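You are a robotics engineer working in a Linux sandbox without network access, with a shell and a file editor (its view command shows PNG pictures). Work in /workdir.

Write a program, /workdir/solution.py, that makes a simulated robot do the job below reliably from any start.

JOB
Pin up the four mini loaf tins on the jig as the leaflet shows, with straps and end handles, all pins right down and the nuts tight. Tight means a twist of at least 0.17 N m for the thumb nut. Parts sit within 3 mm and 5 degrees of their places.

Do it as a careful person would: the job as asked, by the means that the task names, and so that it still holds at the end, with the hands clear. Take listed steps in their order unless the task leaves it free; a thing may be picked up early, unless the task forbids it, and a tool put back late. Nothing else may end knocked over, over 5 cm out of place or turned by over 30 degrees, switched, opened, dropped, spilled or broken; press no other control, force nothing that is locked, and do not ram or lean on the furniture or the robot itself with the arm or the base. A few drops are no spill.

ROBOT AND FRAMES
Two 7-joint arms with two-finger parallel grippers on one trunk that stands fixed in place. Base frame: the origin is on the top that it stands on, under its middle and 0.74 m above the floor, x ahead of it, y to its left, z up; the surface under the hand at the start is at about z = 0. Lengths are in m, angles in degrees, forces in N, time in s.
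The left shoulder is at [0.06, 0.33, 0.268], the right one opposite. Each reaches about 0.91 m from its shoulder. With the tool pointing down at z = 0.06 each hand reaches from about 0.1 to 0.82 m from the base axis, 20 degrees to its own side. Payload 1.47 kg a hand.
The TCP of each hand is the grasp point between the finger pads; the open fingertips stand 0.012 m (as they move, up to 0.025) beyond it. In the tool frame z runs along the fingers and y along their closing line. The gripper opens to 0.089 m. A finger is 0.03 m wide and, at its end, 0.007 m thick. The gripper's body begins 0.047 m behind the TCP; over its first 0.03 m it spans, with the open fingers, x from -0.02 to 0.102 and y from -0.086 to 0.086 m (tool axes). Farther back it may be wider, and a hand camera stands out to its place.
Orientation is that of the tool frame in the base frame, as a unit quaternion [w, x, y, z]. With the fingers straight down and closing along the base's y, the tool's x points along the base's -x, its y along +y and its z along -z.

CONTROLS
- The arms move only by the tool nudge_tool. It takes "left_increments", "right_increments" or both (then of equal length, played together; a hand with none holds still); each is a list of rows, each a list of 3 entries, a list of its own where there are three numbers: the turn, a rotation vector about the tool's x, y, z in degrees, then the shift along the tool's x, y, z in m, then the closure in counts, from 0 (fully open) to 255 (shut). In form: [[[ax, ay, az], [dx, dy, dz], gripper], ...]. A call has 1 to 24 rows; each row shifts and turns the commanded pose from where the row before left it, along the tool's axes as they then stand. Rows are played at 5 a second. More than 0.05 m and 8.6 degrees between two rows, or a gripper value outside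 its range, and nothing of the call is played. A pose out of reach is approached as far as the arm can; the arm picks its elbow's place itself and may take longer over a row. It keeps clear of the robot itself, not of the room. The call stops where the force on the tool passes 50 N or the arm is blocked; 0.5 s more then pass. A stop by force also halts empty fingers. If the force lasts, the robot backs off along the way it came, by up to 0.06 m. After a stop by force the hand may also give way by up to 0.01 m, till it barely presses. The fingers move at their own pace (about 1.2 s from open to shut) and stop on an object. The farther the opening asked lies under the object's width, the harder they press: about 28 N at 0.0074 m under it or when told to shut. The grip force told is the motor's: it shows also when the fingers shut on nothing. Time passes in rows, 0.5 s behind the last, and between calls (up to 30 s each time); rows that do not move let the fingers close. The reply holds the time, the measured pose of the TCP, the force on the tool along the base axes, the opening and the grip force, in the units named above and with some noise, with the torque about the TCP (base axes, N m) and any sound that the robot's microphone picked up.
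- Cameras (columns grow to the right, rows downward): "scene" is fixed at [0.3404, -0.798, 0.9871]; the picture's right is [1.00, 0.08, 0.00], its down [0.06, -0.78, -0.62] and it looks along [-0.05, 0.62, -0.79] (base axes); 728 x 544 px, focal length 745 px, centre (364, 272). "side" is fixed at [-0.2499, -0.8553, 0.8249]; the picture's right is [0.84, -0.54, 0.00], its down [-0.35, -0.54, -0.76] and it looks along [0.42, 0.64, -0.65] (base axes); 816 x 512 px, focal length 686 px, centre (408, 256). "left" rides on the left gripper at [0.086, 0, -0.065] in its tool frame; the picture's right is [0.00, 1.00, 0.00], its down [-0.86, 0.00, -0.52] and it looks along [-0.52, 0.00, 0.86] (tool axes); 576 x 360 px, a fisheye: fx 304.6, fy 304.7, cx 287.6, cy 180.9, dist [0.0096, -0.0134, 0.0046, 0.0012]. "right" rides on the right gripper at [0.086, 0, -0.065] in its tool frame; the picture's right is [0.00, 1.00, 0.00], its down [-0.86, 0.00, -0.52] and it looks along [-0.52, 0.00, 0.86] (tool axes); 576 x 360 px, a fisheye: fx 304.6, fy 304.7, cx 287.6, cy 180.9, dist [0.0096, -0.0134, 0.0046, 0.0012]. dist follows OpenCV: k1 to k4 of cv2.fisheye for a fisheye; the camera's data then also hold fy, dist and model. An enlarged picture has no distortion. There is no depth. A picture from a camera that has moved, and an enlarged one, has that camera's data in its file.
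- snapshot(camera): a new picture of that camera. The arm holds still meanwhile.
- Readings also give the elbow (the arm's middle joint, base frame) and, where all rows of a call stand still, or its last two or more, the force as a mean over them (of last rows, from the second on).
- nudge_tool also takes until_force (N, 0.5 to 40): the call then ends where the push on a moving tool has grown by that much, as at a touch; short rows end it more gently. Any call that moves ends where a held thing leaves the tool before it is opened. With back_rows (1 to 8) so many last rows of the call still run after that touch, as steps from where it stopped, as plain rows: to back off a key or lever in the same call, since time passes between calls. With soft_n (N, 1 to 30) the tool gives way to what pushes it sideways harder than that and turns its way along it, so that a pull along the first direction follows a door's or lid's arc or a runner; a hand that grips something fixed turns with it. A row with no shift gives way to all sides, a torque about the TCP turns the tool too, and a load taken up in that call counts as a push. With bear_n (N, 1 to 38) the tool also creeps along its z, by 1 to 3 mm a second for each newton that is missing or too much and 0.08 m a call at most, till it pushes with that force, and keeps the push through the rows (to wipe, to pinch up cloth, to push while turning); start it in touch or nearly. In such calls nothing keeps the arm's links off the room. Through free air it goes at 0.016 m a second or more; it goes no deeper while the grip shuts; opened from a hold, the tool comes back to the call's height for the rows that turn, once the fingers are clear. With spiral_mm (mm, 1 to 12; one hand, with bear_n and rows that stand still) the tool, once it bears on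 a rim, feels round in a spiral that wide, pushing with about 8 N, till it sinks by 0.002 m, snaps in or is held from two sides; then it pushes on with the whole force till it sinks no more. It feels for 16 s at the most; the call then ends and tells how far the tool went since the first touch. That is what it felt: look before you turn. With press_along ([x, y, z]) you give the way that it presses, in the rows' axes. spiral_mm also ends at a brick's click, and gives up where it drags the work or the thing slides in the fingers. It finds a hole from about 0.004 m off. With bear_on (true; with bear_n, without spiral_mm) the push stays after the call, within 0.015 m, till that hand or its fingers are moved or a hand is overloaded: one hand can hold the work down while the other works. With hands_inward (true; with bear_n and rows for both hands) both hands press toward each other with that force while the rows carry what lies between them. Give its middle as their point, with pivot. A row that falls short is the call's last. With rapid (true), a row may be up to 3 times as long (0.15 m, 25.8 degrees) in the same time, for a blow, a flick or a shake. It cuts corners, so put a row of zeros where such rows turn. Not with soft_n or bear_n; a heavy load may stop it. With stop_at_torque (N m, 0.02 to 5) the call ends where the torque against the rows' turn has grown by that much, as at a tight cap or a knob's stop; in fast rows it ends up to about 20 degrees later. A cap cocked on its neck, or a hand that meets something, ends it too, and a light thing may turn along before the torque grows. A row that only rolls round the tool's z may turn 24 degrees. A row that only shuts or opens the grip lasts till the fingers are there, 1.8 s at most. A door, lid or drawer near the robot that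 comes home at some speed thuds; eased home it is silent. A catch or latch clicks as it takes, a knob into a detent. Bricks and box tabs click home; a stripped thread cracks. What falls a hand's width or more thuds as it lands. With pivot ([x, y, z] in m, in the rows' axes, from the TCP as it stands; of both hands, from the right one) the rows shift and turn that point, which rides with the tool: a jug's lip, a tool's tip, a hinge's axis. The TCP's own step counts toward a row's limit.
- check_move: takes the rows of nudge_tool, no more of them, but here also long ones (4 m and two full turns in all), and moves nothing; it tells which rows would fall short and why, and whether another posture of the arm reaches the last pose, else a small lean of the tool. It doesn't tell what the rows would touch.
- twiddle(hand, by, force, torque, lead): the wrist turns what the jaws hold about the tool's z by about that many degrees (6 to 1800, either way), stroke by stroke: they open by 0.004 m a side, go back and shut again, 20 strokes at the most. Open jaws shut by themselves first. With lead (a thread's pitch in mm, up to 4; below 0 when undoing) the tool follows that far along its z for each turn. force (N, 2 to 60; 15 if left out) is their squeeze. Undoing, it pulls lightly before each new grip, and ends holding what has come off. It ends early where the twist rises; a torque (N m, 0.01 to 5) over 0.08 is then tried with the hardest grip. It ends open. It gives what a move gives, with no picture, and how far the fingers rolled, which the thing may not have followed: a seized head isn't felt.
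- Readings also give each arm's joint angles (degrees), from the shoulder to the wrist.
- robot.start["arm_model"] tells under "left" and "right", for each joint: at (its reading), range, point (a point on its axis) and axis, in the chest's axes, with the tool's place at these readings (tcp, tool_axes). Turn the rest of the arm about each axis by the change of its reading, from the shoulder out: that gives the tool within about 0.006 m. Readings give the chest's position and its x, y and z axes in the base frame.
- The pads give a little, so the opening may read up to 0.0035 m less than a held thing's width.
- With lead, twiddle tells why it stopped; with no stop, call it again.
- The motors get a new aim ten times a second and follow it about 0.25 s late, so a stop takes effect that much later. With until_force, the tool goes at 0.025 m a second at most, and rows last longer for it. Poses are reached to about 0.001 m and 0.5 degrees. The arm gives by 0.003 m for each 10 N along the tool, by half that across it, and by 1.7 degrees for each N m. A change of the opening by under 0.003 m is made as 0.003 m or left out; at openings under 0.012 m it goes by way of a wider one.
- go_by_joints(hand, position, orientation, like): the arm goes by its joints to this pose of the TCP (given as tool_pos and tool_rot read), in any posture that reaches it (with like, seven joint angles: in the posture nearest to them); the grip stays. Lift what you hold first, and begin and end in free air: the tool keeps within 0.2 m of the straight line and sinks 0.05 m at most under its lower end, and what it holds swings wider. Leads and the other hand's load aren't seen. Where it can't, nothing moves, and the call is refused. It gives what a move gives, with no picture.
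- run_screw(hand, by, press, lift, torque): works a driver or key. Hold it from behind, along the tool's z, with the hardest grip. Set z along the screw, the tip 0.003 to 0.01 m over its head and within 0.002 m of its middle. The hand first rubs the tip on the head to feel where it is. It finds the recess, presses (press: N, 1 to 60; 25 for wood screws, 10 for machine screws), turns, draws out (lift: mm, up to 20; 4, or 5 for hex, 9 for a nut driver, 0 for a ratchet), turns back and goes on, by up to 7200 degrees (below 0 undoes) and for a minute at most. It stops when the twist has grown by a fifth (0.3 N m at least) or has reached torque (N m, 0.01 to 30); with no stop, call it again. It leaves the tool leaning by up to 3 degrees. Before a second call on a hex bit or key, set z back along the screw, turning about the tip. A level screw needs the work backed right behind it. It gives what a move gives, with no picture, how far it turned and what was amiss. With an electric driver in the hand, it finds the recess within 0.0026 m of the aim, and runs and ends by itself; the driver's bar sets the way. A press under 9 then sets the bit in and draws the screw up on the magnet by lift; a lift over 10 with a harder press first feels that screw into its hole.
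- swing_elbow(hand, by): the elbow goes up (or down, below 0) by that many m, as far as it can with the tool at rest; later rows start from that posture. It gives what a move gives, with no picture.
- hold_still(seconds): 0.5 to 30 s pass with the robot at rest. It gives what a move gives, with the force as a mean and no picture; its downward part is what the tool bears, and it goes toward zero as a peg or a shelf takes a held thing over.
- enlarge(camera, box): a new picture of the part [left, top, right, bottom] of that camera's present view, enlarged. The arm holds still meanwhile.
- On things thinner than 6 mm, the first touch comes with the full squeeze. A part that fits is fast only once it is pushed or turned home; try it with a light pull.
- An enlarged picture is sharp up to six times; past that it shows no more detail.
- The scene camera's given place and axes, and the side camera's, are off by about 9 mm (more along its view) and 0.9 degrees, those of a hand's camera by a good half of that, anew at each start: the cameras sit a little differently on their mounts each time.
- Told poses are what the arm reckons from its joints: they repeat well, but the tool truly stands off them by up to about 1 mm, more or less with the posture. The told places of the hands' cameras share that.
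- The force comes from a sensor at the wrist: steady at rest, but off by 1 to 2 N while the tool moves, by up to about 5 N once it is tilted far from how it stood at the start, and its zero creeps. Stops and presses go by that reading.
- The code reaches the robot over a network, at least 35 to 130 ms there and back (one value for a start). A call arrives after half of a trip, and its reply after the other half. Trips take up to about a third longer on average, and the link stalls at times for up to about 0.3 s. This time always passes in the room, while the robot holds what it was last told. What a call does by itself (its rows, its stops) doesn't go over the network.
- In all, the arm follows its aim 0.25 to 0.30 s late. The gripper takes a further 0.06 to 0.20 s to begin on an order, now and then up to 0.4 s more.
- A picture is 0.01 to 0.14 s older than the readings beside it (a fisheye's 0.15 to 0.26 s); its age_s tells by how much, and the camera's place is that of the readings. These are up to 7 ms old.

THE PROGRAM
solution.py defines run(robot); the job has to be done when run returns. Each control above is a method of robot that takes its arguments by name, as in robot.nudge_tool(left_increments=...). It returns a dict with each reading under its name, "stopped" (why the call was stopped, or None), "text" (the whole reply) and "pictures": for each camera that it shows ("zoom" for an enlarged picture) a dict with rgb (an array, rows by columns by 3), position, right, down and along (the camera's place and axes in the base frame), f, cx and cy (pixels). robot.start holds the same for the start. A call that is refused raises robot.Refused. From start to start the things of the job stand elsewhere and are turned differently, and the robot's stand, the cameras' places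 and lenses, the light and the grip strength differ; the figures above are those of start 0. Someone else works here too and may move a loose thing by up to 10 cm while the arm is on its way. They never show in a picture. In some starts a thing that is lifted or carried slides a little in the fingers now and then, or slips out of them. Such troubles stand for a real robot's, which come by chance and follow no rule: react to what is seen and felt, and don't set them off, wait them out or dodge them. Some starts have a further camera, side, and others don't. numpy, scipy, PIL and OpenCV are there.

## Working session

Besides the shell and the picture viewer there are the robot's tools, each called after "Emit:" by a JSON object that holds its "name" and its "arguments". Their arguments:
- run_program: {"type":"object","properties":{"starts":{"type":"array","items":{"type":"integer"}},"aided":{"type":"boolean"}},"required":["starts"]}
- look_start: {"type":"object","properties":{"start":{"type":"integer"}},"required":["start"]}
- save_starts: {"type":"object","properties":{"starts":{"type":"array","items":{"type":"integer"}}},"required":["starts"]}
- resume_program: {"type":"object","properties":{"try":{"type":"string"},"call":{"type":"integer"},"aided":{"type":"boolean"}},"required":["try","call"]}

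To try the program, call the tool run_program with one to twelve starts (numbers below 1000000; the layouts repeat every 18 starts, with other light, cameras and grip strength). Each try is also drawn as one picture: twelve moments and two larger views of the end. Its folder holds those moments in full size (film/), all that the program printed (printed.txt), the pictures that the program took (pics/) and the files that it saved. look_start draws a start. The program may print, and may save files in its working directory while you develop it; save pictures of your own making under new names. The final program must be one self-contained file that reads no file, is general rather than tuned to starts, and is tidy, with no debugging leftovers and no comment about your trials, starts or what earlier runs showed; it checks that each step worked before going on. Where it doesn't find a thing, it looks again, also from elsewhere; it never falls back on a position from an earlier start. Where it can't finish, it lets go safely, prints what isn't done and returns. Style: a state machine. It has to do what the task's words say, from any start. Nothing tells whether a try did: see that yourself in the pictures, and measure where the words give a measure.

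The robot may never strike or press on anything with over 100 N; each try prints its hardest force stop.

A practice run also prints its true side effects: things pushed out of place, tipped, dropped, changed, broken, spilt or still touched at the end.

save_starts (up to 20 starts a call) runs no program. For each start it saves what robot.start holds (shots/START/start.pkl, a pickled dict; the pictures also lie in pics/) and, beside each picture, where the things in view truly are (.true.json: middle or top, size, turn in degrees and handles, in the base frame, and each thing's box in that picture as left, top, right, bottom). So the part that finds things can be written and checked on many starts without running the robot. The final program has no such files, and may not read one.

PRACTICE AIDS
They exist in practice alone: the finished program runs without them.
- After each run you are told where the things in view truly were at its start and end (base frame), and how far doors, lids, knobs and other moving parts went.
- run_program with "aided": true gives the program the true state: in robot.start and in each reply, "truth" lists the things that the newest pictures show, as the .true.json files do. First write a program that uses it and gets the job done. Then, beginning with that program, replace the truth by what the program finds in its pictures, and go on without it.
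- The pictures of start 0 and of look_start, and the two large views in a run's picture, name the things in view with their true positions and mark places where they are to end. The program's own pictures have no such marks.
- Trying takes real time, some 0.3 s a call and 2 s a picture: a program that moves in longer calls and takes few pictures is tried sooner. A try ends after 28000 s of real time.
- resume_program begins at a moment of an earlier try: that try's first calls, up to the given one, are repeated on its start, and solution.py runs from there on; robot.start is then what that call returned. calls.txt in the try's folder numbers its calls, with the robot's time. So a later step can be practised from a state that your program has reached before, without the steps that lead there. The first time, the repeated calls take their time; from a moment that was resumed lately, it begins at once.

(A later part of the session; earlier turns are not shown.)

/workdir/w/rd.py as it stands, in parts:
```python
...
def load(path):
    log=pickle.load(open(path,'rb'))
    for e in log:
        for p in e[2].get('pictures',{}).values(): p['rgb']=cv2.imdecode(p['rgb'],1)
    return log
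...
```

```bash
cd /workdir; cat src/55_bench.py; cat src/45_parts.py
```

```text
# ---------------------------------------------------------------------------
# Keeping clear of the room
# ---------------------------------------------------------------------------

SIDE_WALL = 0.546   # from the jig's middle, along it
FEET = np.array([(0.06, 0.33, 0.06), (0, 0, 0.035), (0.06, -0.33, 0.06)])   # x, y, radius in the base frame
PEGS = (-0.105, -0.062, -0.019, 0.024)
# Low things round the jig as (least x, most x, least y, most y, top): its foot,
# the pins' block, the nuts' tray with its pegs, and the straps' rack.
FIXTURES = np.array([(-0.069, 0.069, -0.2, 0.2, 0.012), (-0.122, 0.041, -0.317, -0.238, 0.025),
                     (-0.122, 0.041, -0.372, -0.317, 0.004),
                     *((x - 0.003, x + 0.003, -0.359, -0.353, 0.012) for x in PEGS),
                     (0.102, 0.182, -0.108, -0.092, 0.0142), (0.102, 0.182, 0.092, 0.108, 0.0142),
                     (0.137, 0.147, -0.1, 0.1, 0.008)])
# The room that is left for the nuts on their pegs as long as they have not been looked at.
NUT_ROOM = np.array([(x - 0.012, x + 0.012, -0.368, -0.344, 0.031) for x in PEGS])
WORK = (-0.055, 0.055, -0.195, 0.195)
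# What a part may come to lie on, and the height of its top.
SUPPORTS = np.array([(-1, 1, -1, 1, 0.0), *FIXTURES[:3], (0.102, 0.182, -0.19, 0.19, 0.0155),
                     (*WORK, 0.016), (*WORK, 0.06)])


def beside(boxes, x, y):
    """Level distances from points to boxes; below zero inside them."""
    boxes = np.atleast_2d(boxes)[:, :, None]
    return np.max([boxes[:, 0] - x, x - boxes[:, 1], boxes[:, 2] - y, y - boxes[:, 3]], 0)


def off(boxes, x, y, z):
    """Distances from points to boxes that stand on the bench; below zero inside them."""
    apart = np.array([beside(boxes, x, y), z - np.atleast_2d(boxes)[:, 4:]])
    return np.hypot(*np.maximum(apart, 0)) + np.minimum(apart.max(0), 0)


def surroundings(x, y, z):
    """Distances from points to the leaflet behind the straps, the bowls beside it and the two walls."""
    return [np.max([0.865 * (0.191 + 0.58 * z - x), abs(y) - 0.215, z - 0.265], 0),
            np.max([0.26 - x, z - 0.06], 0), 0.385 - x, SIDE_WALL - y]


def from_feet(points):
    """Level distances from points in the base frame to the columns of the robot."""
    return (np.linalg.norm(np.atleast_2d(points)[:, None, :2] - FEET[:, :2], axis=-1) - FEET[:, 2]).min(1)


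def as_balls(points, radius=0.0):
    return np.c_[points, np.full(len(points), radius)]


def hand_balls(tool, opening):
    """Balls (x, y, z, radius) round the camera, the gripper's body and the wrist."""
    side = 0.027 + opening / 2
    balls = np.array([(0.086, 0, -0.065, 0.024), (0.05, 0, -0.1, 0.025), (-0.04, 0, -0.125, 0.036),
                      *((x, y, -0.066, 0.016) for x in (-0.009, 0.009) for y in (-side, side)),
                      (0, 0, -0.11, 0.05), (0, 0, -0.2, 0.055), (0, 0, -0.3, 0.07)])
    return np.c_[apply(tool, balls[:, :3]), balls[:, 3]]


def finger_balls(tool, opening):
    points = [(x, side * (opening / 2 + 0.0035), fingertip_reach(opening) - back)
              for x in (-0.011, 0, 0.011) for side in (-1, 1) for back in (0.004, 0.016, 0.028)]
    return as_balls(apply(tool, points), 0.004)


class Bench:
    """What is known of the work place: the jig's pose, its filled seats and the loose parts."""

    levels = np.unique(SUPPORTS[:, 4])

    def __init__(self):
        self.jig = None
        self.filled = []
        self.loose = {kind: [] for kind, _ in STEPS}

    def local(self, points):
        return apply(inverse(self.jig), points).T

    def on_jig(self, point):
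        return beside(WORK, *self.local(point)[:2]).item() < 0

    def in_range(self, point):
        """Whether a point lies before the leaflet and the bowls, and not on the robot."""
        x, y, _ = self.local(point)
        return (-0.34 < x < (0.2 if abs(y) < 0.21 else 0.3) and -0.6 < y < SIDE_WALL
                and from_feet(point).item() > 0.002)

    def seated(self, kind):
        return [self.jig @ seat for other, seat in self.filled if other is kind]

    def level_of(self, height):
        return self.levels[abs(self.levels - height).argmin()]

    def bears(self, points, level):
        """Whether there is something of this height under any of the points."""
        x, y, _ = self.local(points)
        free = (beside(FIXTURES[FIXTURES[:, 4] > level + 0.002], x, y) > -0.002).all(0)
        return (free & (beside(SUPPORTS[SUPPORTS[:, 4] == level], x, y) < 0.003)).any()

    def holds_up(self, kind, place, within):
        """Whether a part can rest in a pose: on something and, if need be, against something."""
        footing, hull = kind.footing(place), apply(place, kind.hull)
        if isinstance(kind, Flat):      # it may lie on its like
            return footing > -within and kind.steady(place)
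        if not any(self.bears(hull, level) for level in self.levels if abs(level - footing) < within):
            return False
        fixture, work = (off(boxes[boxes[:, 4] > footing + 0.006], *self.local(hull)).min(initial=1)
                         for boxes in (FIXTURES, SUPPORTS[-1:]))
        return fixture > -within and (min(fixture, work) < within or not kind.needs_prop(place))

    def clearance(self, balls):
        """Least distance between balls and the jig, the bench and what stands round it."""
        x, y, z = self.local(balls[:, :3])
        return (np.min([off((*WORK, 0.08), x, y, z)[0], z, *surroundings(x, y, z)], 0) - balls[:, 3]).min()

    def elbow_room(self, balls, part, level):
        """Least distance between balls and all that stands higher than a level:
        the robot's feet too, and the loose parts but for one."""
        x, y, z = self.local(balls[:, :3])
        boxes = FIXTURES if self.loose[NUT] else np.vstack([FIXTURES, NUT_ROOM])
        boxes = boxes[boxes[:, 4] > level + 0.002]
        if not self.on_jig(part[:3, 3]):
            boxes = np.vstack([boxes, (*WORK, 0.08)])
        distances = [*off(boxes, x, y, z), *surroundings(x, y, z), np.maximum(from_feet(balls), z - 0.16)]
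        distances += [kind.obstacle(apply(inverse(place), balls[:, :3]))
                      for kind, places in self.loose.items() for place in places if place is not part]
        return (np.min(distances, 0) - balls[:, 3]).min()

    def fill(self):
        """Takes the next seat as filled.  With the last of a kind, none is left lying about."""
        kind, seat = STEPS[len(self.filled)]
        self.filled.append((kind, seat))
        if len(self.seated(kind)) == COUNTS[kind]:
            self.loose[kind] = []

    def note(self, kind, places):
        """Takes in new sightings of loose parts, in place of older ones."""
        for place in places:
            self.forget(kind, place)
            self.loose[kind].append(place)

    def forget(self, kind, place):
        self.loose[kind] = [other for other in self.loose[kind] if not kind.overlap(other, place)]

    def route(self, hand, goal, opening):
        """A hand's stops to a pose, as low as the things on the bench allow: straight
        there, or with the arm stretched if that keeps the elbow off the side wall."""
        for height in (0.16, 0.21, 0.28):
            first, last = (at_height(end, max(end[2, 3], height)) for end in (hand.aim, goal))
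            way = hand.path([last], 0.04, 15, first)
            if self.clearance(np.vstack([hand_balls(tool, opening) for tool in way])) > 0.008:
                break
        straight, detour = [first, last, goal], [first, hand.stretched(first), hand.stretched(last), last, goal]
        room = self.room_along(hand, straight, opening)
        return detour if room < 0 and self.room_along(hand, detour, opening) > room + 0.001 else straight

    def lane(self, kind, side, y, goal, floor):
        """Points (x, y, height) along one side of the jig and in to a goal that is
        given from the jig, as low as they can be over a floor; the way begins at `y`."""
        goal_x, goal_y, _ = goal[:3, 3]
        x = side * max(0.095 + abs(apply(goal, kind.hull)[:, 0] - goal_x).max(), 0.117)
        entry = np.sign(y) * np.clip(abs(y), 0.21 + np.hypot(*kind.half), 0.3) if abs(y) > 0.2 else y
        strays = [other.highest(place) + 0.008 for other, places in self.loose.items() for place in places
                  if beside((x, x, entry, goal_y) if entry < goal_y else (x, x, goal_y, entry),
                            *self.local(place[:3, 3])[:2]).item() < kind.half[0] + other.half[1] + 0.01]
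        skim = max([0.02 + 0.005 * (side > 0) + 0.006 * (kind is TIN), floor] + strays)
        cruise = max(self.cruise(kind), floor)
        last = kind.lowest(goal) + kind.depth + 0.008 if self.on_jig(apply(self.jig, goal[:3, 3])) else cruise
        for other, seat in self.filled:
            if isinstance(other, Round) and abs(seat[1, 3] - goal_y) < 0.01 and (seat[0, 3] - goal_x) * side > 0.01:
                last = max(last, other.highest(seat) + 0.008)
        along = [(x, goal_y, cruise)]
        if abs(goal_y - entry) > 0.08:
            along = [(x, entry + 0.06 * np.sign(goal_y - entry), skim), (x, goal_y, skim)]
        return [(x, entry, cruise), *along, (x, goal_y, last), (goal_x, goal_y, last)]

    def cruise(self, kind):
        return max([kind.cruise] + [kind.highest(place) + 0.008 for place in self.loose[kind]])

    def carrying_routes(self, hand, kind, start, goal, held):
        """Ways to bring a held part over a goal, the safest first: low, and beside
        the jig rather than over it, so that a part which slips comes to no harm."""
        end = inverse(self.jig) @ goal
        x, y, _ = self.local((start @ held)[:3, 3])
        goal_x, goal_y, _ = end[:3, 3]
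        high = max(0.095, kind.lowest(end) + kind.depth + 0.019)
        plans = [(0, [(goal_x, goal_y, self.cruise(kind))]),
                 *((1 - side * (goal_x + 0.2 * x) + 8 * floor, self.lane(kind, side, y, end, floor))
                   for side in (-1, 1) for floor in (0, 0.06, 0.09)),
                 *((2 + height, [(x, y, height), (goal_x, goal_y, height)]) for height in (high, 0.14))]
        routes = []
        for cost, plan in plans:
            stops = [self.jig @ shifted(end, px - goal_x, py - goal_y, pz - kind.lowest(end)) @ inverse(held)
                     for px, py, pz in plan]
            if plan[0][2] >= high:
                stops[0] = shifted(start, z=plan[0][2] - kind.lowest(start @ held))
            loads = [apply(tool @ held, kind.hull) for tool in [start] + hand.path(stops, 0.02, 10, start)]
            feet = [from_feet(load).min() for load in loads]
            outside = loads[1:1 + len(hand.path(stops[:max(len(stops) - 1, 1)], 0.02, 10, start))]
            if (min(feet) > min(0.015, feet[0] - 0.002)
                    and (plan[0][2] >= high or self.clearance(as_balls(np.vstack(outside))) > 0.007)):
                routes.append((cost + 8 * np.maximum(0.1 - np.array(feet), 0).mean(),
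                               stops + [shifted(goal, z=kind.depth + 0.008) @ inverse(held)]))
        return [stops for _, stops in sorted(routes, key=lambda entry: entry[0])]

    def spare_room(self, hand, tools, postures, opening):
        """How much more room than they need hand and arm have; they need no more than they begin with."""
        spare = []
        for track, margin in (([hand_balls(tool, opening) for tool in tools], 0.003),
                              ([hand.arm.balls(angles) for angles in postures], 0.012)):
            room = [self.clearance(balls) for balls in track]
            spare.append(min(room[1:]) - min(margin, max(room[:2]) - 0.002))
        return min(spare)

    def room_along(self, hand, stops, opening):
        tools = [hand.aim] + hand.path(stops, 0.06, 15)
        return self.spare_room(hand, tools, hand.arm.follow(hand.read("joint angles"), tools), opening)

    def passable(self, hand, stops, opening):
        """Whether hand and arm get through the stops without touching the room."""
        return self.room_along(hand, stops, opening) >= 0 and hand.reaches(stops)


def strain(hand, tool):
    """A cost that grows as a pose nears the limits of the arm or the robot's own feet."""
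    wrist = tool @ pose(WRIST)
    radius = hand.radius(wrist)
    balls = np.vstack([hand_balls(tool, 0.03)[:8], as_balls(apply(tool, [(0, 0, FINGERTIP)]), 0.015)])
    near = (from_feet(balls) - balls[:, 3]).min()
    inward = -tool[:2, 2] @ (wrist[:2, 3] - hand.shoulder) / radius
    return (25 * max(0.25 - radius, 0) + 300 * max(0.185 - radius, 0) + 25 * max(radius - 0.66, 0)
            + 20 * max(0.06 - near, 0) + 100 * max(0.025 - near, 0)
            + 6 * max(inward - 0.35, 0) + (hand.twist(tool) / 180) ** 4)


def viewpoints(hand, target, distance):
    """Tool poses whose camera looks at a target, as (cost, pose), the handiest first."""
    found = []
    for turn in range(-135, 136, 45):
        for tilt in (0, 15):
            axes = fingers_down((0, 0, 0), hand.heading(flat(*target)) + turn, tilt)
            tool = pose(target - apply(axes @ CAMERA_MOUNT, (0, -0.1 * distance, distance))) @ axes
            cramped = 10 * max(0.33 - hand.radius(tool @ pose(WRIST)), 0)
            found.append((strain(hand, tool) + cramped + abs(turn) / 400 - tilt / 100, tool))
    return sorted(found, key=lambda entry: entry[0])


# ---------------------------------------------------------------------------
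# The parts.  A part's frame has z up, as it sits on the jig, from the face that
# it rests on there; x runs along a flat part's length.
# ---------------------------------------------------------------------------

FINGER_HALF_WIDTH = 0.015
FINGERTIP = 0.025
SHANK = 0.6     # the weight that marks a shank's edges


@dataclass(eq=False)
class Kind:
    name: str
    half: tuple             # half length and half width of its top face
    top: float              # height of that face
    tint: tuple             # the mix of colour channels that sets it off from wood
    rest: float             # its height where it is laid out
    supply: tuple           # where on the bench, from the jig, the search begins
    opening: float          # of the fingers that go round it
    width: float            # of the fingers that hold it
    hover: float            # distance from which it is looked at before the grip
    depth: float            # how far it goes down into or over its seat
    cruise: float           # height at which it is carried over the bench

    def lowest(self, place):
        return apply(place, self.hull)[:, 2].min()

    def highest(self, place):
        return apply(place, self.hull)[:, 2].max()

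    def sunk(self, place):
        """Whether it stands with a shank in a hole."""
        return place[2, 2] > 0.95 and self.hull[:, 2].min() < 0

    def footing(self, place):
        """The height of what a part in this pose rests on."""
        return place[2, 3] if self.sunk(place) else self.lowest(place)

    def on_table(self, roll, pitch):
        attitude = pose(turn=(roll, pitch, 0))
        return shifted(attitude, z=-self.lowest(attitude))

    def centre(self, place):
        return apply(place, self.middle)

    def span(self, place):
        """The opening of the fingers that hold it in a pose."""
        return self.width

    def obstacle(self, points):
        """Distances from points in its frame to what stands in the way of the fingers."""
        return self.distance(points)


@dataclass(eq=False)
class Flat(Kind):
    """A part made of sheet."""
    period: int             # turn after which it looks the same
    outline: np.ndarray     # edges seen from above; those of weight 1 tell it apart
    tips: list              # where the fingertips may go, the best first
    tilts: tuple            # how the fingers may lean
    leans: list             # (roll, pitch) with which it may lie against things

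    def __post_init__(self):
        self.middle, self.pinched = (0, 0, self.top), self.tips[0]
        self.hull = np.array([(u * self.half[0], v * self.half[1], z) for u in np.linspace(-1, 1, 5)
                              for v in (-1, 1) for z in (0, self.outline[:, 2].max())])

    most_lean = 60          # of the fingers that set it down

    def edges(self, place, eye, held):
        return self.outline

    def face(self, place):
        """The pose of the face that is up."""
        return place @ pose(self.middle)

    def centre(self, place):
        return self.face(place)[:3, 3]

    def steady(self, place):
        return lean_of(place) < 42

    def distance(self, points):
        x, y, z = points.T
        return np.maximum(np.maximum(abs(x) - self.half[0], abs(y) - self.half[1]) - 0.06 * self.top,
                          z - self.hull[:, 2].max())

    def overlap(self, a, b):
        return (abs(apply(inverse(self.face(a)), self.centre(b))[:2]) < 1.7 * np.array(self.half)).all()

    def attitudes(self, yaw, astray):
        return [flat(0, 0, 0, yaw + turn) @ pose(turn=(*lean, 0)) for turn in range(0, self.period, 180)
                for lean in [(0, 0)] + self.leans * astray]

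    def spread(self, place, loose):
        return np.array([0.003, 0.003, 0.004 * loose, 5 * loose, 5 * loose, 3])

    def grips(self, part):
        """(effort, the part's pose, the tool's pose in its frame) for each way to take it."""
        for tip, facing, tilt in product(self.tips, (0, 180), self.tilts):
            yield (abs(tilt) / 40 + (tip != self.tips[0]), part,
                   fingers_down(tip, facing, tilt) @ pose((0.009 * np.sign(tilt), 0, -FINGERTIP)))

    def laid_by(self, part):
        """How it comes to rest on the bench, and how it is let go for that."""
        return pose(), pose()


class Tin(Flat):
    """A loaf tin, which may also have tipped onto one of its flared sides; its +y is then up."""

    corners = np.array([(u * x, v * y, z) for u, v in product((-1, 1), repeat=2)
                        for x, y, z in ((0.056, 0.028, 0), (0.051, 0.023, 0.042))])
    side_outline = np.vstack([*(line((u * 0.055, 0.026, 0.005), (u * 0.0515, 0.023, 0.037), 8, 1) for u in (-1, 1)),
                              line((-0.05, 0.027, -0.0003), (0.05, 0.027, -0.0003), 20, 0.5),
                              line((-0.046, 0.0225, 0.042), (0.046, 0.0225, 0.042), 20, 0.4)])

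    @staticmethod
    def tipped(place):
        return place[2, 1] > 0.9

    def lowest(self, place):
        return apply(place, self.corners)[:, 2].min()

    def highest(self, place):
        return apply(place, self.corners)[:, 2].max()

    def span(self, place):
        return self.top if self.tipped(place) else self.width

    def edges(self, place, eye, held):
        return self.side_outline if self.tipped(place) else self.outline

    def face(self, place):
        return place @ pose((0, 0.025, 0.021), (-90, 0, 0)) if self.tipped(place) else super().face(place)

    def steady(self, place):
        return self.tipped(place) or super().steady(place)

    def distance(self, points):
        return np.maximum(super().distance(points), -points[:, 2])

    def attitudes(self, yaw, astray):
        return super().attitudes(yaw, astray) + [flat(0, 0, 0, yaw + turn) @ pose(turn=(96.8, 0, 0))
                                                 for turn in (0, 180) * astray]

    def spread(self, place, loose):
        return super().spread(place, loose)[[0, 2, 1, 3, 5, 4] if self.tipped(place) else slice(None)]

    def grips(self, part):
        """A tipped tin is taken between its rim and its bottom."""
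        turn = pose((0, -0.01, 0.021), (-90, 0, 0)) if self.tipped(part) else pose()
        return ((effort, part, turn @ grip) for effort, _, grip in super().grips(part))

    def laid_by(self, part):
        """A tipped tin is rolled on the edge of its rim until it topples back."""
        return pose(), self.on_table(35 * self.tipped(part), 0)


class Handle(Flat):
    """An end handle: a plate with a lip on its +y side."""

    def obstacle(self, points):
        return off((-0.044, 0.044, 0.0165, 0.019, 0.017), *points.T)[0]


@dataclass(eq=False)
class Round(Kind):
    """A turned part with a head."""
    profile: list           # cylinders (low, high, radius), the head first
    bulge: float            # how far the head's flanks stand out beyond its rims
    bore: float             # radius of a hole along its axis, or 0
    bite: float             # how far the fingertips go past the head's middle
    socket: tuple           # height and radius of the hole that shows its seat
    lying: float            # its lean when it lies on its side
    most_lean: float        # of the fingers that set it down

    period = 45

    def __post_init__(self):
        self.middle = self.pinched = (0, 0, np.mean(self.profile[0][:2]))
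        self.hull = np.vstack([circle(0, 0, z, radius, 8, start=-22.5)[:, :3]
                               for low, high, radius in self.profile for z in (low, high)])

    def edges(self, place, eye, held):
        """The rims and flanks that show from an eye point."""
        eye = apply(inverse(place), eye)
        profile = [part for part in self.profile if held or part[0] >= 0 or not self.sunk(place)]
        side = np.cross((0, 0, 1), eye) / np.hypot(*eye[:2])
        slant = np.hypot(*eye[:2]) / np.linalg.norm(eye)
        edges = []
        for index, (low, high, radius) in enumerate(profile):
            weight, girth = (1, 0.5, SHANK, SHANK)[index], radius + self.bulge * (index < 2)
            edges += [line(flank + (0, 0, low + 0.001), flank + (0, 0, high - 0.001),
                           round(slant * (high - low) / 0.0012), weight)
                      for flank in (girth * side, -girth * side)]
            edges += [circle(0, 0, z, radius, 28, weight) for z in (low, high) if radius > 0.003]
        edges = np.vstack(edges)
        edges = edges[self.passing(edges[:, :3], eye, profile) > -0.0003]
        if self.bore and slant < 0.9:
            edges = np.vstack([edges, circle(0, 0, self.top * (eye[2] > 0), self.bore, 20, 0.9)])
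        return edges

    def distance(self, points, profile=None):
        radial, z = np.hypot(points[..., 0], points[..., 1]), points[..., 2]
        return np.min([np.max([radial - radius, low - z, z - high], 0)
                       for low, high, radius in profile or self.profile], 0)

    def passing(self, points, eye, profile):
        """How closely the lines of sight through points pass the part."""
        rays = (eye - points) / np.linalg.norm(eye - points, axis=-1, keepdims=True)
        return self.distance(points + np.linspace(-0.04, 0.04, 81)[:, None, None] * rays, profile).min(0)

    def overlap(self, a, b):
        return np.linalg.norm((self.centre(a) - self.centre(b))[:2]) < 1.55 * self.half[0]

    def attitudes(self, yaw, astray):
        ways = [*product(range(0, 360, 15), {90, self.lying}), (0, 180),
                *product(range(0, 360, 24), (24, 42, 60, 110, 130))]
        return [flat(0, 0, 0, turn) @ pose(turn=(0, lean, 0)) for turn, lean in [(0, 0)] + ways * astray]

    def needs_prop(self, place):
        """Whether it could not stay in a pose without leaning on something."""
        lean = np.degrees(np.arccos(np.clip(place[2, 2], -1, 1)))
        return min(abs(lean - steady) for steady in (0, self.lying, 90, 180)) > 8

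    def spread(self, place, loose):
        height = 0.003 * loose
        if abs(place[2, 2]) > 0.95:
            return np.array([0.003, 0.003, height, 5 * loose, 5 * loose, 0])
        if self.needs_prop(place):
            return np.array([0.002, 0.002, 0.002, 10, 10, 0])
        return np.array([height, 0.003, 0.003, 8, 12 * loose, 0])

    def grips(self, part):
        """(effort, the part's pose, the tool's pose in its frame) for each way to take it.
        A part that must be stood up is taken aslant, in a corner of the pads."""
        centre, upright = self.centre(part), part[2, 2] > 0.95
        if abs(part[2, 2]) > 0.95:
            facings = range(0, 360, 45)
        else:
            facings = bearing(part[:3, 2]) + np.array([0, 180])
        room = centre[2] - self.footing(part) - 0.0007
        bite = self.bite if upright else 0.0045
        holds = [(0, 0), (15, None), (-15, None)]
        if not upright:
            holds += [(0, -0.009), (0, 0.009), (35, None), (45, None), (55, None)]
        for facing in facings:
            for tilt, aside in holds:
                if aside is None:
                    sine, cosine = abs(np.sin(np.radians(tilt))), np.cos(np.radians(tilt))
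                    aside = np.sign(tilt) * np.clip(FINGER_HALF_WIDTH - (room - bite * cosine) / sine, 0, 0.0115)
                tool = fingers_down(centre, facing, tilt) @ pose((aside, 0, bite - FINGERTIP))
                frame = part @ flat(0, 0, 0, bearing(tool[:3, 1] @ part[:3, :3]) - 90)
                yield abs(tilt) / 60 + 20 * abs(aside), frame, inverse(frame) @ tool

    def laid_by(self, part):
        """How it comes to rest on the bench, and how it is let go for that:
        one that stands on its head is leant over until it topples."""
        return self.on_table(0, self.lying), self.on_table(0, 110 if part[2, 2] < -0.95 else self.lying)


def holes(places, z, radius):
    return np.vstack([circle(x, 0, z, radius) for x in places])


def long_edge(half_x, y, z, count=12):
    return line((0.004 - half_x, y, z), (half_x - 0.004, y, z), count, 0.05)


def end_edges(half_x, low_y, high_y, z):
    return np.vstack([line((x, low_y + 0.004, z), (x, high_y - 0.004, z), 6, 0.05)
                      for x in (-half_x, half_x)])


def leans(rolls, pitches):
    return ([(sign * roll, 0) for roll in rolls for sign in (-1, 1)]
            + [(0, sign * pitch) for pitch in pitches for sign in (-1, 1)])


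GREY = (0, -1, -1)

TIN = Tin(
    "tin", half=(0.051, 0.023), top=0.042, tint=GREY, rest=0.0, supply=(-0.03, 0.3),
    opening=0.063, width=0.05, hover=0.07, depth=0.04, cruise=0.05, period=180,
    outline=np.vstack([holes(ROWS, 0.042, 0.0024), end_edges(0.051, -0.023, 0.023, 0.041),
                       long_edge(0.051, -0.023, 0.041), long_edge(0.051, 0.023, 0.041)]),
    tips=[(x, 0, 0.021) for x in (0, 0.022, -0.022)], tilts=(0, 15, -15, 30, -30),
    leans=leans((15, 30), (10, 20, 30)))
STRAP = Flat(
    "strap", half=(0.189, 0.01), top=0.0025, tint=GREY, rest=0.0142, supply=(0.14, 0),
    opening=0.028, width=0.02, hover=0.06, depth=0.021, cruise=0.03, period=180,
    outline=np.vstack([holes(FORMERS, 0.0025, 0.0024), holes(STUDS, 0.0025, 0.0033),
                       end_edges(0.189, -0.01, 0.01, 0.0025),
                       long_edge(0.189, -0.01, 0.0025, 48), long_edge(0.189, 0.01, 0.0025, 48)]),
    tips=[(x, y, -0.0027) for x in (0, 0.078, -0.078) for y in (0, 0.002, -0.002)],
    tilts=(0,), leans=leans((), (3,)))
PIN = Round(
    "pin", half=(0.007, 0.007), top=0.02, tint=(0, 1, -0.3), rest=0.025, supply=(-0.04, -0.29),
    opening=0.024, width=0.0137, hover=0.04, depth=0.02, cruise=0.053,
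    profile=[(0.0072, 0.0198, 0.0064), (0.0002, 0.0072, 0.0063), (-0.0165, 0, 0.002), (-0.02, -0.0165, 0.0012)],
    bulge=0.0003, bore=0, bite=0.008, socket=(0.0, 0.0024), lying=90, most_lean=46)
HANDLE = Handle(
    "end handle", half=(0.048, 0.016), top=0.0025, tint=GREY, rest=0.0, supply=(0.15, -0.3),
    opening=0.016, width=0.0023, hover=0.06, depth=0.018, cruise=0.04, period=360,
    outline=np.vstack([holes(ROWS, 0.0025, 0.0033), end_edges(0.048, -0.013, 0.019, 0.0025),
                       long_edge(0.048, -0.013, 0.0025), long_edge(0.041, 0.0178, 0.017)]),
    tips=[(0, 0.0178, 0.006)], tilts=(0, 15, -15), leans=leans((15, 30), (10, 20)))
NUT = Round(
    "thumb nut", half=(0.013, 0.013), top=0.027, tint=(0, -1, 1), rest=0.004, supply=(-0.04, -0.33),
    opening=0.038, width=0.0247, hover=0.04, depth=0.009, cruise=0.04,
    profile=[(0.0163, 0.0267, 0.0123), (0, 0.0163, 0.0075)],
    bulge=0, bore=0.0032, bite=0.0027, socket=(-0.006, 0.0033), lying=73, most_lean=31)

# The leaflet's steps: each part with its seat on the jig.
STEPS = ([(TIN, flat(0, y, 0.018)) for y in FORMERS]
         + [(STRAP, flat(x, 0, 0.06, 90)) for x in ROWS]
         + [(PIN, flat(x, y, 0.0625)) for y in FORMERS for x in ROWS]
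         + [(HANDLE, flat(0, y, 0.0625, 0 if y > 0 else 180)) for y in STUDS]
         + [(NUT, flat(x, y, 0.071)) for y in STUDS for x in ROWS])
COUNTS = Counter(kind for kind, _ in STEPS)
NUT_TRAVEL = 0.0063     # from set on to tight
NUT_TORQUE = 0.25
```

```bash
cd /workdir; ls runs/034_start252 runs/034_start252/film; grep -n "force\b\|50 N\|stopped by" runs/034_start239/out.txt | head; grep -n "!!!!" runs/034_start239/out.txt | cut -c1-220
```

```text
runs/034_start252:
cal.pkl
calls.txt
film
film.png
log.pkl
notes.pkl
out.txt
pics
printed.txt
solution.py

runs/034_start252/film:
00_0s.png
01_48s.png
02_87s.png
03_141s.png
04_202s.png
05_287s.png
06_400s.png
07_557s.png
08_731s.png
09_906s.png
10_1061s.png
11_1182s.png
19:      #72 nudge_tool {'until_force': 4} [0.3013, -0.0668, 0.0643] F [-0.3, 0.2, 0.4] w 0.05 row 19 (left): touch 
30:      #91 nudge_tool {'until_force': 4} [0.3018, 0.0105, 0.0638] F [-0.3, 0.3, 0.6] w 0.05 row 19 (left): touch 
93:      #201 nudge_tool {'until_force': 4} [0.2688, 0.0509, 0.085] F [0.1, -0.2, 1.2] w 0.02 row 11 (right): touch 
104:      #219 nudge_tool {'until_force': 4} [0.332, 0.0497, 0.0814] F [-0.3, 0.0, 1.0] w 0.02 row 11 (right): touch 
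121:      #248 nudge_tool {'until_force': 4} [0.2692, -0.0682, 0.104] F [-0.1, 0.2, -0.2] w 0.0136 row 9 (left): touch 
123:      #254 nudge_tool {'until_force': 6} [0.2693, -0.068, 0.1075] F [0.3, 0.3, 0.3] w 0.0 row 9 (left): touch 
134:      #270 nudge_tool {'until_force': 4} [0.3333, -0.068, 0.0931] F [-0.1, 0.2, 0.7] w 0.0136 row 11 (left): touch 
136:      #275 nudge_tool {'until_force': 6} [0.3328, -0.0677, 0.1077] F [0.0, 0.3, 0.7] w 0.0036 row 9 (left): touch 
147:      #291 nudge_tool {'until_force': 4} [0.2689, 0.0104, 0.0925] F [-0.4, 1.2, 0.8] w 0.0136 row 11 (left): touch 
149:      #296 nudge_tool {'until_force': 6} [0.2695, 0.0097, 0.1075] F [0.1, 0.7, 2.0] w 0.0 row 9 (left): touch 
56: 207.7 #133 recover !!!!!!!! the right arm did not get there (stopped in row 5 (right hand): the held thing left the tool; the commanded pose is now the measured one)
83: 261.5 #176 recover !!!!!!!! the right arm did not get there (stopped in row 2 (right hand): the held thing left the tool; the commanded pose is now the measured one)
257: 688.5 #481 recover !!!!!!!! the left arm did not get there (stopped in row 3 (left hand): the held thing left the tool; the commanded pose is now the measured one)
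```

```bash
cd /workdir; tail -20 runs/034_start239/printed.txt; grep -n -i "force" runs/034_start239/calls.txt | grep -v until_force | head; python3 - <<'E'
import pickle
L=pickle.load(open('/workdir/runs/034_start239/log.pkl','rb'))
print(type(L),len(L)); e=L[5]; print(type(e), e.keys() if hasattr(e,'keys') else [type(x) for x in e])
E
```

```text
 207.7 #133 recover !!!!!!!! the right arm did not get there (stopped in row 5 (right hand): the held thing left the tool; the commanded pose is now the measured one)
 261.5 #176 recover !!!!!!!! the right arm did not get there (stopped in row 2 (right hand): the held thing left the tool; the commanded pose is now the measured one)
 688.5 #481 recover !!!!!!!! the left arm did not get there (stopped in row 3 (left hand): the held thing left the tool; the commanded pose is now the measured one)
END t 1501.1
<class 'list'> 628
<class 'tuple'> [<class 'str'>, <class 'dict'>, <class 'dict'>, <class 'float'>]
```

View /workdir/runs/034_start252/film.png

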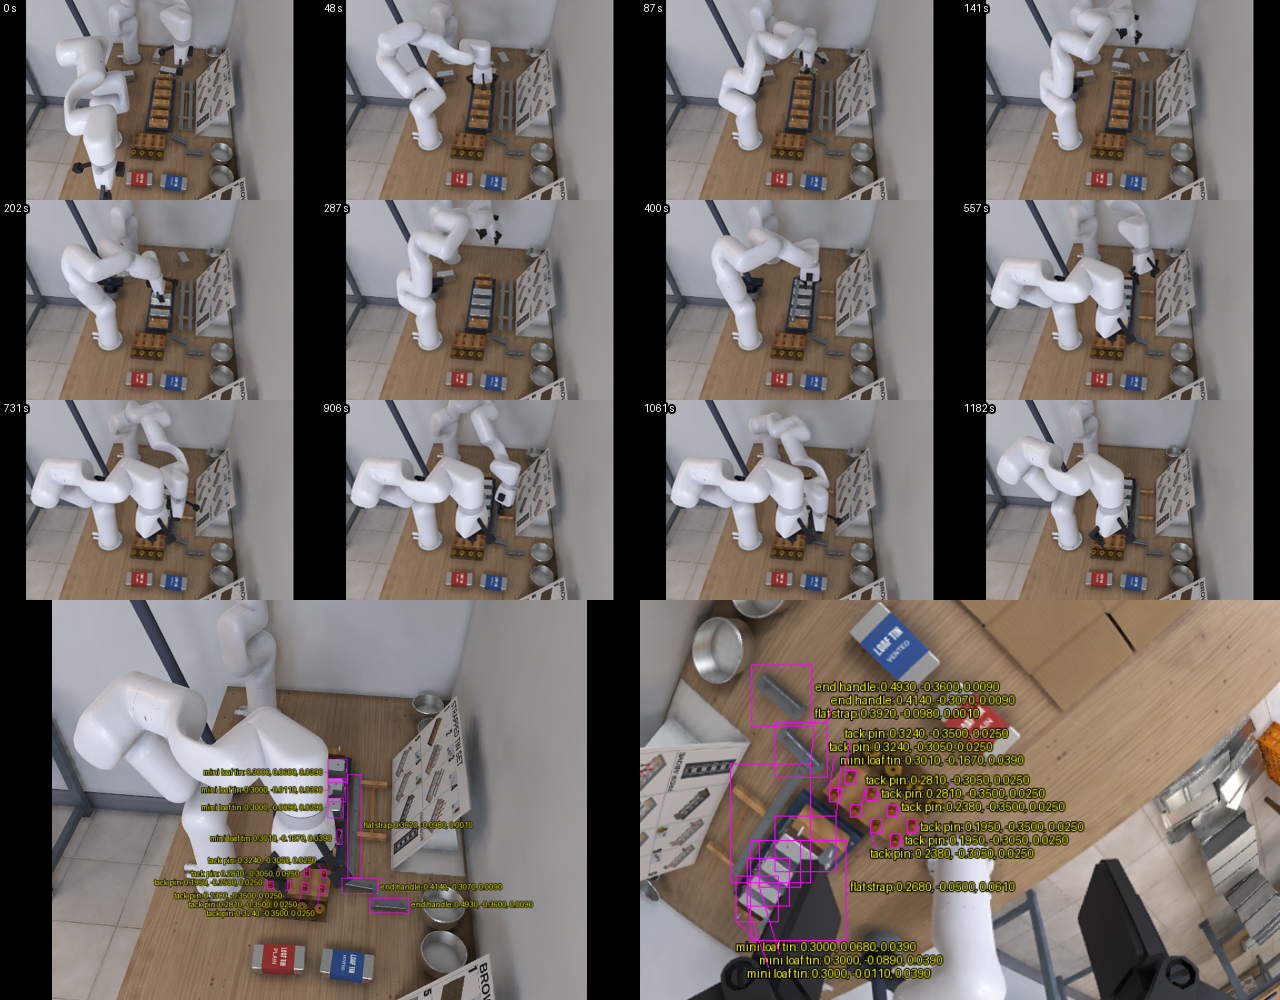

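```bash
cd /workdir; cat src/30_hand.py; cat w/rows.py w/brief.sh
```

```text
# ---------------------------------------------------------------------------
# One arm with its gripper and camera
# ---------------------------------------------------------------------------

OPEN = 0.089
WRIST = (0, 0, -0.25)


class Hand:
    def __init__(self, robot, side):
        self.robot = robot
        self.side = side
        self.reading = robot.start
        self.lens = robot.start["pictures"][side]
        self.arm = Arm(robot.start, side)
        self.shoulder = self.arm.points[0, :2]
        self.mount = CAMERA_MOUNT
        self.jig = None
        self.closure = self.counts(self.read("width"))
        self.adopt()

    # -- readings ------------------------------------------------------------

    def read(self, name):
        return self.reading[f"{self.side}_{name}"]

    def measured(self):
        w, x, y, z = self.read("tool_rot")
        return pose(self.read("tool_pos"), Rotation.from_quat([x, y, z, w]).as_rotvec(degrees=True))

    def radius(self, place):
        return np.linalg.norm(place[:2, 3] - self.shoulder)

    def heading(self, place):
        return bearing(place[:2, 3] - self.shoulder)

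    def twist(self, tool):
        """Roughly the last joint's angle that a tool pose needs."""
        return wrap(yaw_of(tool) - self.heading(tool))

    def twist_now(self):
        joint = self.read("joint angles")[6] * (1 if self.side == "left" else -1)
        return joint + wrap(self.twist(self.aim) - joint)

    def stretched(self, tool):
        """A pose moved out from the shoulder until the upper arm does not lean back."""
        outward = apply(tool, WRIST)[:2] - self.shoulder
        way = outward * max(0.47 / np.linalg.norm(outward) - 1, 0)
        return at_height(shifted(tool, *way), min(tool[2, 3], 0.45))

    # -- paths ---------------------------------------------------------------

    def path(self, stops, step, turn_step, start=None):
        """Poses through the stops, in steps of at most these sizes."""
        poses = []
        start, twist = (self.aim, self.twist_now()) if start is None else (start, self.twist(start))
        for goal in stops:
            turn = wrap(yaw_of(goal) - yaw_of(start))
            swing = wrap(self.heading(goal) - self.heading(start))
            if abs(twist + turn - swing) > 180 and abs(turn) + abs(swing) > 25:
                turn -= 360 * np.sign(twist + turn - swing)
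            twist += turn - swing
            poses += self.leg(start, goal, turn, step, turn_step)
            start = goal
        return poses or [start]

    def leg(self, start, goal, turn, step, turn_step):
        """Near the bench the TCP goes straight, higher up the wrist; both go round the arm's own foot."""
        high = min(start[2, 3], goal[2, 3]) > 0.155
        pivot = WRIST if high else (0, 0, 0)
        axes = pose(turn=turn_of(start))
        lean = turn_of(inverse(flat(0, 0, 0, turn) @ axes) @ goal)
        first, last = (apply(end, pivot)[:2] - self.shoulder for end in (start, goal))
        least = min(np.linalg.norm(first), np.linalg.norm(last), 0.27 if high else 0.15)
        swing = wrap(bearing(last) - bearing(first))
        straight = abs(swing) < (100 if high else 160)

        def between(share):
            tool = flat(0, 0, 0, share * turn) @ axes @ pose(turn=share * lean)
            point = first + share * (last - first)
            radius = max(np.linalg.norm(point), least)
            heading = np.radians(bearing(point) if straight else bearing(first) + share * swing)
            point = radius * np.array([np.cos(heading), np.sin(heading)])
            return shifted(tool, *(self.shoulder + point - apply(tool, pivot)[:2]),
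                           start[2, 3] + share * (goal[2, 3] - start[2, 3]))

        track = np.array([between(share)[:3, 3] for share in np.linspace(0, 1, 9)])
        length = 8 * np.linalg.norm(np.diff(track, axis=0), axis=1).max()
        count = int(np.ceil(max(length / step, (abs(turn) + np.linalg.norm(lean)) / turn_step) - 1e-6))
        return [between((k + 1) / count) for k in range(count)]

    def rows(self, poses):
        steps = [inverse(a) @ b for a, b in zip([self.aim] + poses, poses)]
        return [[turn_of(s).tolist(), s[:3, 3].tolist(), self.closure] for s in steps]

    def reaches(self, stops):
        """Asks the robot whether the arm gets through these poses."""
        for coarseness in (1, 1.5, 2.2):
            poses = self.path(stops, 0.12 * coarseness, 50 * coarseness)
            if len(poses) <= 24:
                try:
                    reply = self.robot.check_move(**{f"{self.side}_increments": self.rows(poses)})
                except self.robot.Refused:
                    return False
                return "fall short" not in reply["text"]
        return False

    # -- moves ---------------------------------------------------------------

    def play(self, poses, **options):
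        """Plays poses as rows and keeps track of the commanded pose; returns
        why the robot stopped, or None."""
        for first in range(0, len(poses), 24):
            batch, start = poses[first:first + 24], self.aim
            self.reading = self.robot.nudge_tool(
                **{f"{self.side}_increments": self.rows(batch)}, **options)
            stopped, measured = self.reading["stopped"], self.measured()
            if "out of reach" in self.reading["text"] and np.linalg.norm((batch[-1] - measured)[:3, 3]) > 0.003:
                stopped = stopped or "out of reach"
            way = batch[-1][:3, 3] - start[:3, 3]
            if stopped and "row's line" in stopped and np.linalg.norm(way[:2]) < 0.003:
                share = np.clip((measured[2, 3] - start[2, 3]) / (way[2] + 1e-9), 0, 1)
                self.aim = at_height(batch[min(int(share * len(batch)), len(batch) - 1)], measured[2, 3])
            elif stopped or "bear_n" in options or "soft_n" in options:
                self.adopt()
            else:
                self.aim = batch[-1]
            if stopped:
                return stopped
        return None

    def adopt(self):
        """Takes the measured pose for the commanded one until a free move tells better."""
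        self.aim, self.samples = self.measured(), 0

    def move(self, *stops, step=0.04, settle=0):
        """A move through free air."""
        start, poses = self.aim, self.path(stops, step, 8.0)
        length = np.linalg.norm((poses[-1] - start)[:3, 3])
        stopped = self.play(poses + poses[-1:] * settle)
        if stopped and "blocked" in stopped:
            self.retrace([start] + poses)
        error = inverse(self.aim) @ self.measured()
        miss = max(np.linalg.norm(error[:3, 3]) / (0.004 + 0.01 * length), np.linalg.norm(turn_of(error)) / 2)
        if stopped or miss > (1 if self.samples else 3):
            self.adopt()
            raise Setback(f"the {self.side} arm did not get there ({stopped or 'it fell short'})")
        # The joints move in small steps; averaging finds the commanded pose.
        self.samples = min(self.samples + 1, 5)
        trust = 1 if length > 0.15 else 1 / min(self.samples, 2)
        self.aim = self.aim @ pose(trust * error[:3, 3], turn_of(error) / self.samples)

    def retrace(self, poses):
        """Takes a blocked arm a few steps back the way it came."""
        reached = np.argmin([np.linalg.norm((other - self.aim)[:3] * (1, 1, 1, 4)) for other in poses])
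        self.play(self.path(poses[max(reached - 4, 0):max(reached, 1)][::-1], 0.02, 8.0))

    def take_posture(self, angles):
        """Goes by the joints to another posture with the tool where it is."""
        x, y, z, w = Rotation.from_matrix(self.aim[:3, :3]).as_quat()
        try:
            self.reading = self.robot.go_by_joints(hand=self.side, position=self.aim[:3, 3].tolist(),
                                                   orientation=[w, x, y, z], like=angles.tolist())
        except self.robot.Refused:
            return
        self.adopt()

    def raise_elbow(self):
        """Brings the elbow back over the line from the shoulder to the wrist."""
        points = self.arm.forward(np.array(self.read("joint angles")))[0]
        line_of_arm = points[5, :2] - self.shoulder
        across = np.array([-line_of_arm[1], line_of_arm[0]]) / np.linalg.norm(line_of_arm)
        if abs((points[3, :2] - self.shoulder) @ across) > 0.04:
            try:
                self.reading = self.robot.swing_elbow(hand=self.side, by=0.2)
            except self.robot.Refused:
                pass

    def feel(self, goal, force, step=0.003):
        """Moves straight until a touch; returns how far short of the goal it ended."""
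        self.play(self.path([goal], step, 2.0), until_force=force)
        return np.linalg.norm(goal[:3, 3] - self.aim[:3, 3])

    def bear(self, force, rows, way=(), **options):
        """Presses straight down with a steady force, at rest and then along a way."""
        self.play([self.aim] * rows + list(way), bear_n=force,
                  press_along=(-self.aim[2, :3]).tolist(), **options)

    def twiddle(self, torque):
        """Turns a nut on, stroke by stroke; returns whether it got tight."""
        try:
            self.reading = self.robot.twiddle(hand=self.side, by=1800, lead=1.0, torque=torque, force=15)
        except self.robot.Refused:
            self.reading = self.robot.hold_still(seconds=0.5)
        self.closure = self.counts(self.read("width"))
        self.adopt()
        return "rose to the torque" in (self.reading["stopped"] or "")

    # -- fingers -------------------------------------------------------------

    @staticmethod
    def counts(opening):
        return int(np.clip(round((0.0892 - opening) / 0.000352), 0, 255))

    def open_to(self, opening):
        if self.closure != self.counts(opening):
            self.closure = self.counts(opening)
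            self.play([self.aim])

    def shut(self):
        self.closure = 255
        self.play([self.aim])

    def holds(self, width):
        return self.closure == 255 and abs(self.read("width") - width) < min(0.6 * width, 0.002 + 0.05 * width)

    def is_empty(self):
        return self.closure < 255 or self.read("width") < 0.001

    # -- camera --------------------------------------------------------------

    def view_of(self, picture):
        axes = np.eye(4)
        axes[:3, :3] = np.stack([picture["right"], picture["down"], picture["along"]], -1)
        tool = pose(self.read("tool_pos"), turn_of(axes @ inverse(CAMERA_MOUNT)))
        return View(picture, tool, self.mount, self.read("width"))

    def snapshot(self):
        return self.view_of(self.robot.snapshot(camera=self.side)["pictures"][self.side])

    def look(self, points, margin=12):
        """An enlarged picture that takes in the given points."""
        pixels = project(self.lens, apply(inverse(self.measured() @ self.mount), points))
        size = np.array(self.lens["rgb"].shape[1::-1])
        low, high = np.clip(pixels.min(0) - margin, 0, size), np.clip(pixels.max(0) + margin, 0, size)
        side = np.minimum(max(*(high - low), 100), size)
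        corner = np.clip((low + high - side) / 2, 0, size - side)
        box = [int(v) for v in (*corner, *(corner + side))]
        return self.view_of(self.robot.enlarge(camera=self.side, box=box)["pictures"]["zoom"])
import sys; from lib import *
L=rawlog(sys.argv[1])
for i in range(int(sys.argv[2]),int(sys.argv[3])+1):
    n,k,d,_=L[i]
    side='left' if 'left_increments' in k or k.get('hand')=='left' or k.get('camera')=='left' else 'right'
    inc=k.get(side+'_increments')
    print(i,n,side,len(inc) if inc else '',{a:v for a,v in k.items() if 'incr' not in a},d.get(side+'_tool_pos'),d.get(side+'_tool_rot'),'F',d.get(side+'_wrist_force'),d.get(side+'_joint angles'))
    if len(sys.argv)>4 or n=='check_move': print('     ',d['text'][:400].replace('\n',' | '))
#!/bin/bash
# brief.sh run from_call to_call
awk -v a=$2 -v b=${3:-99999} '{ if (match($0,/#[0-9]+/)) c=substr($0,RSTART+1,RLENGTH-1)+0; if (c>=a && c<=b) print }' /workdir/runs/$1/out.txt | grep -v "until_force': [346]} .*touch $\|sight_socket\| search $\| approach $" | cut -c1-${W:-190} | sed 's/the left arm did not get there (stopped in//; s/the right arm did not get there (stopped in//; s/; the commanded pose is now the measured one)//' | awk '/no way/{n++; next} {if(n) print "      ("n" no way)"; n=0; print}'
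```

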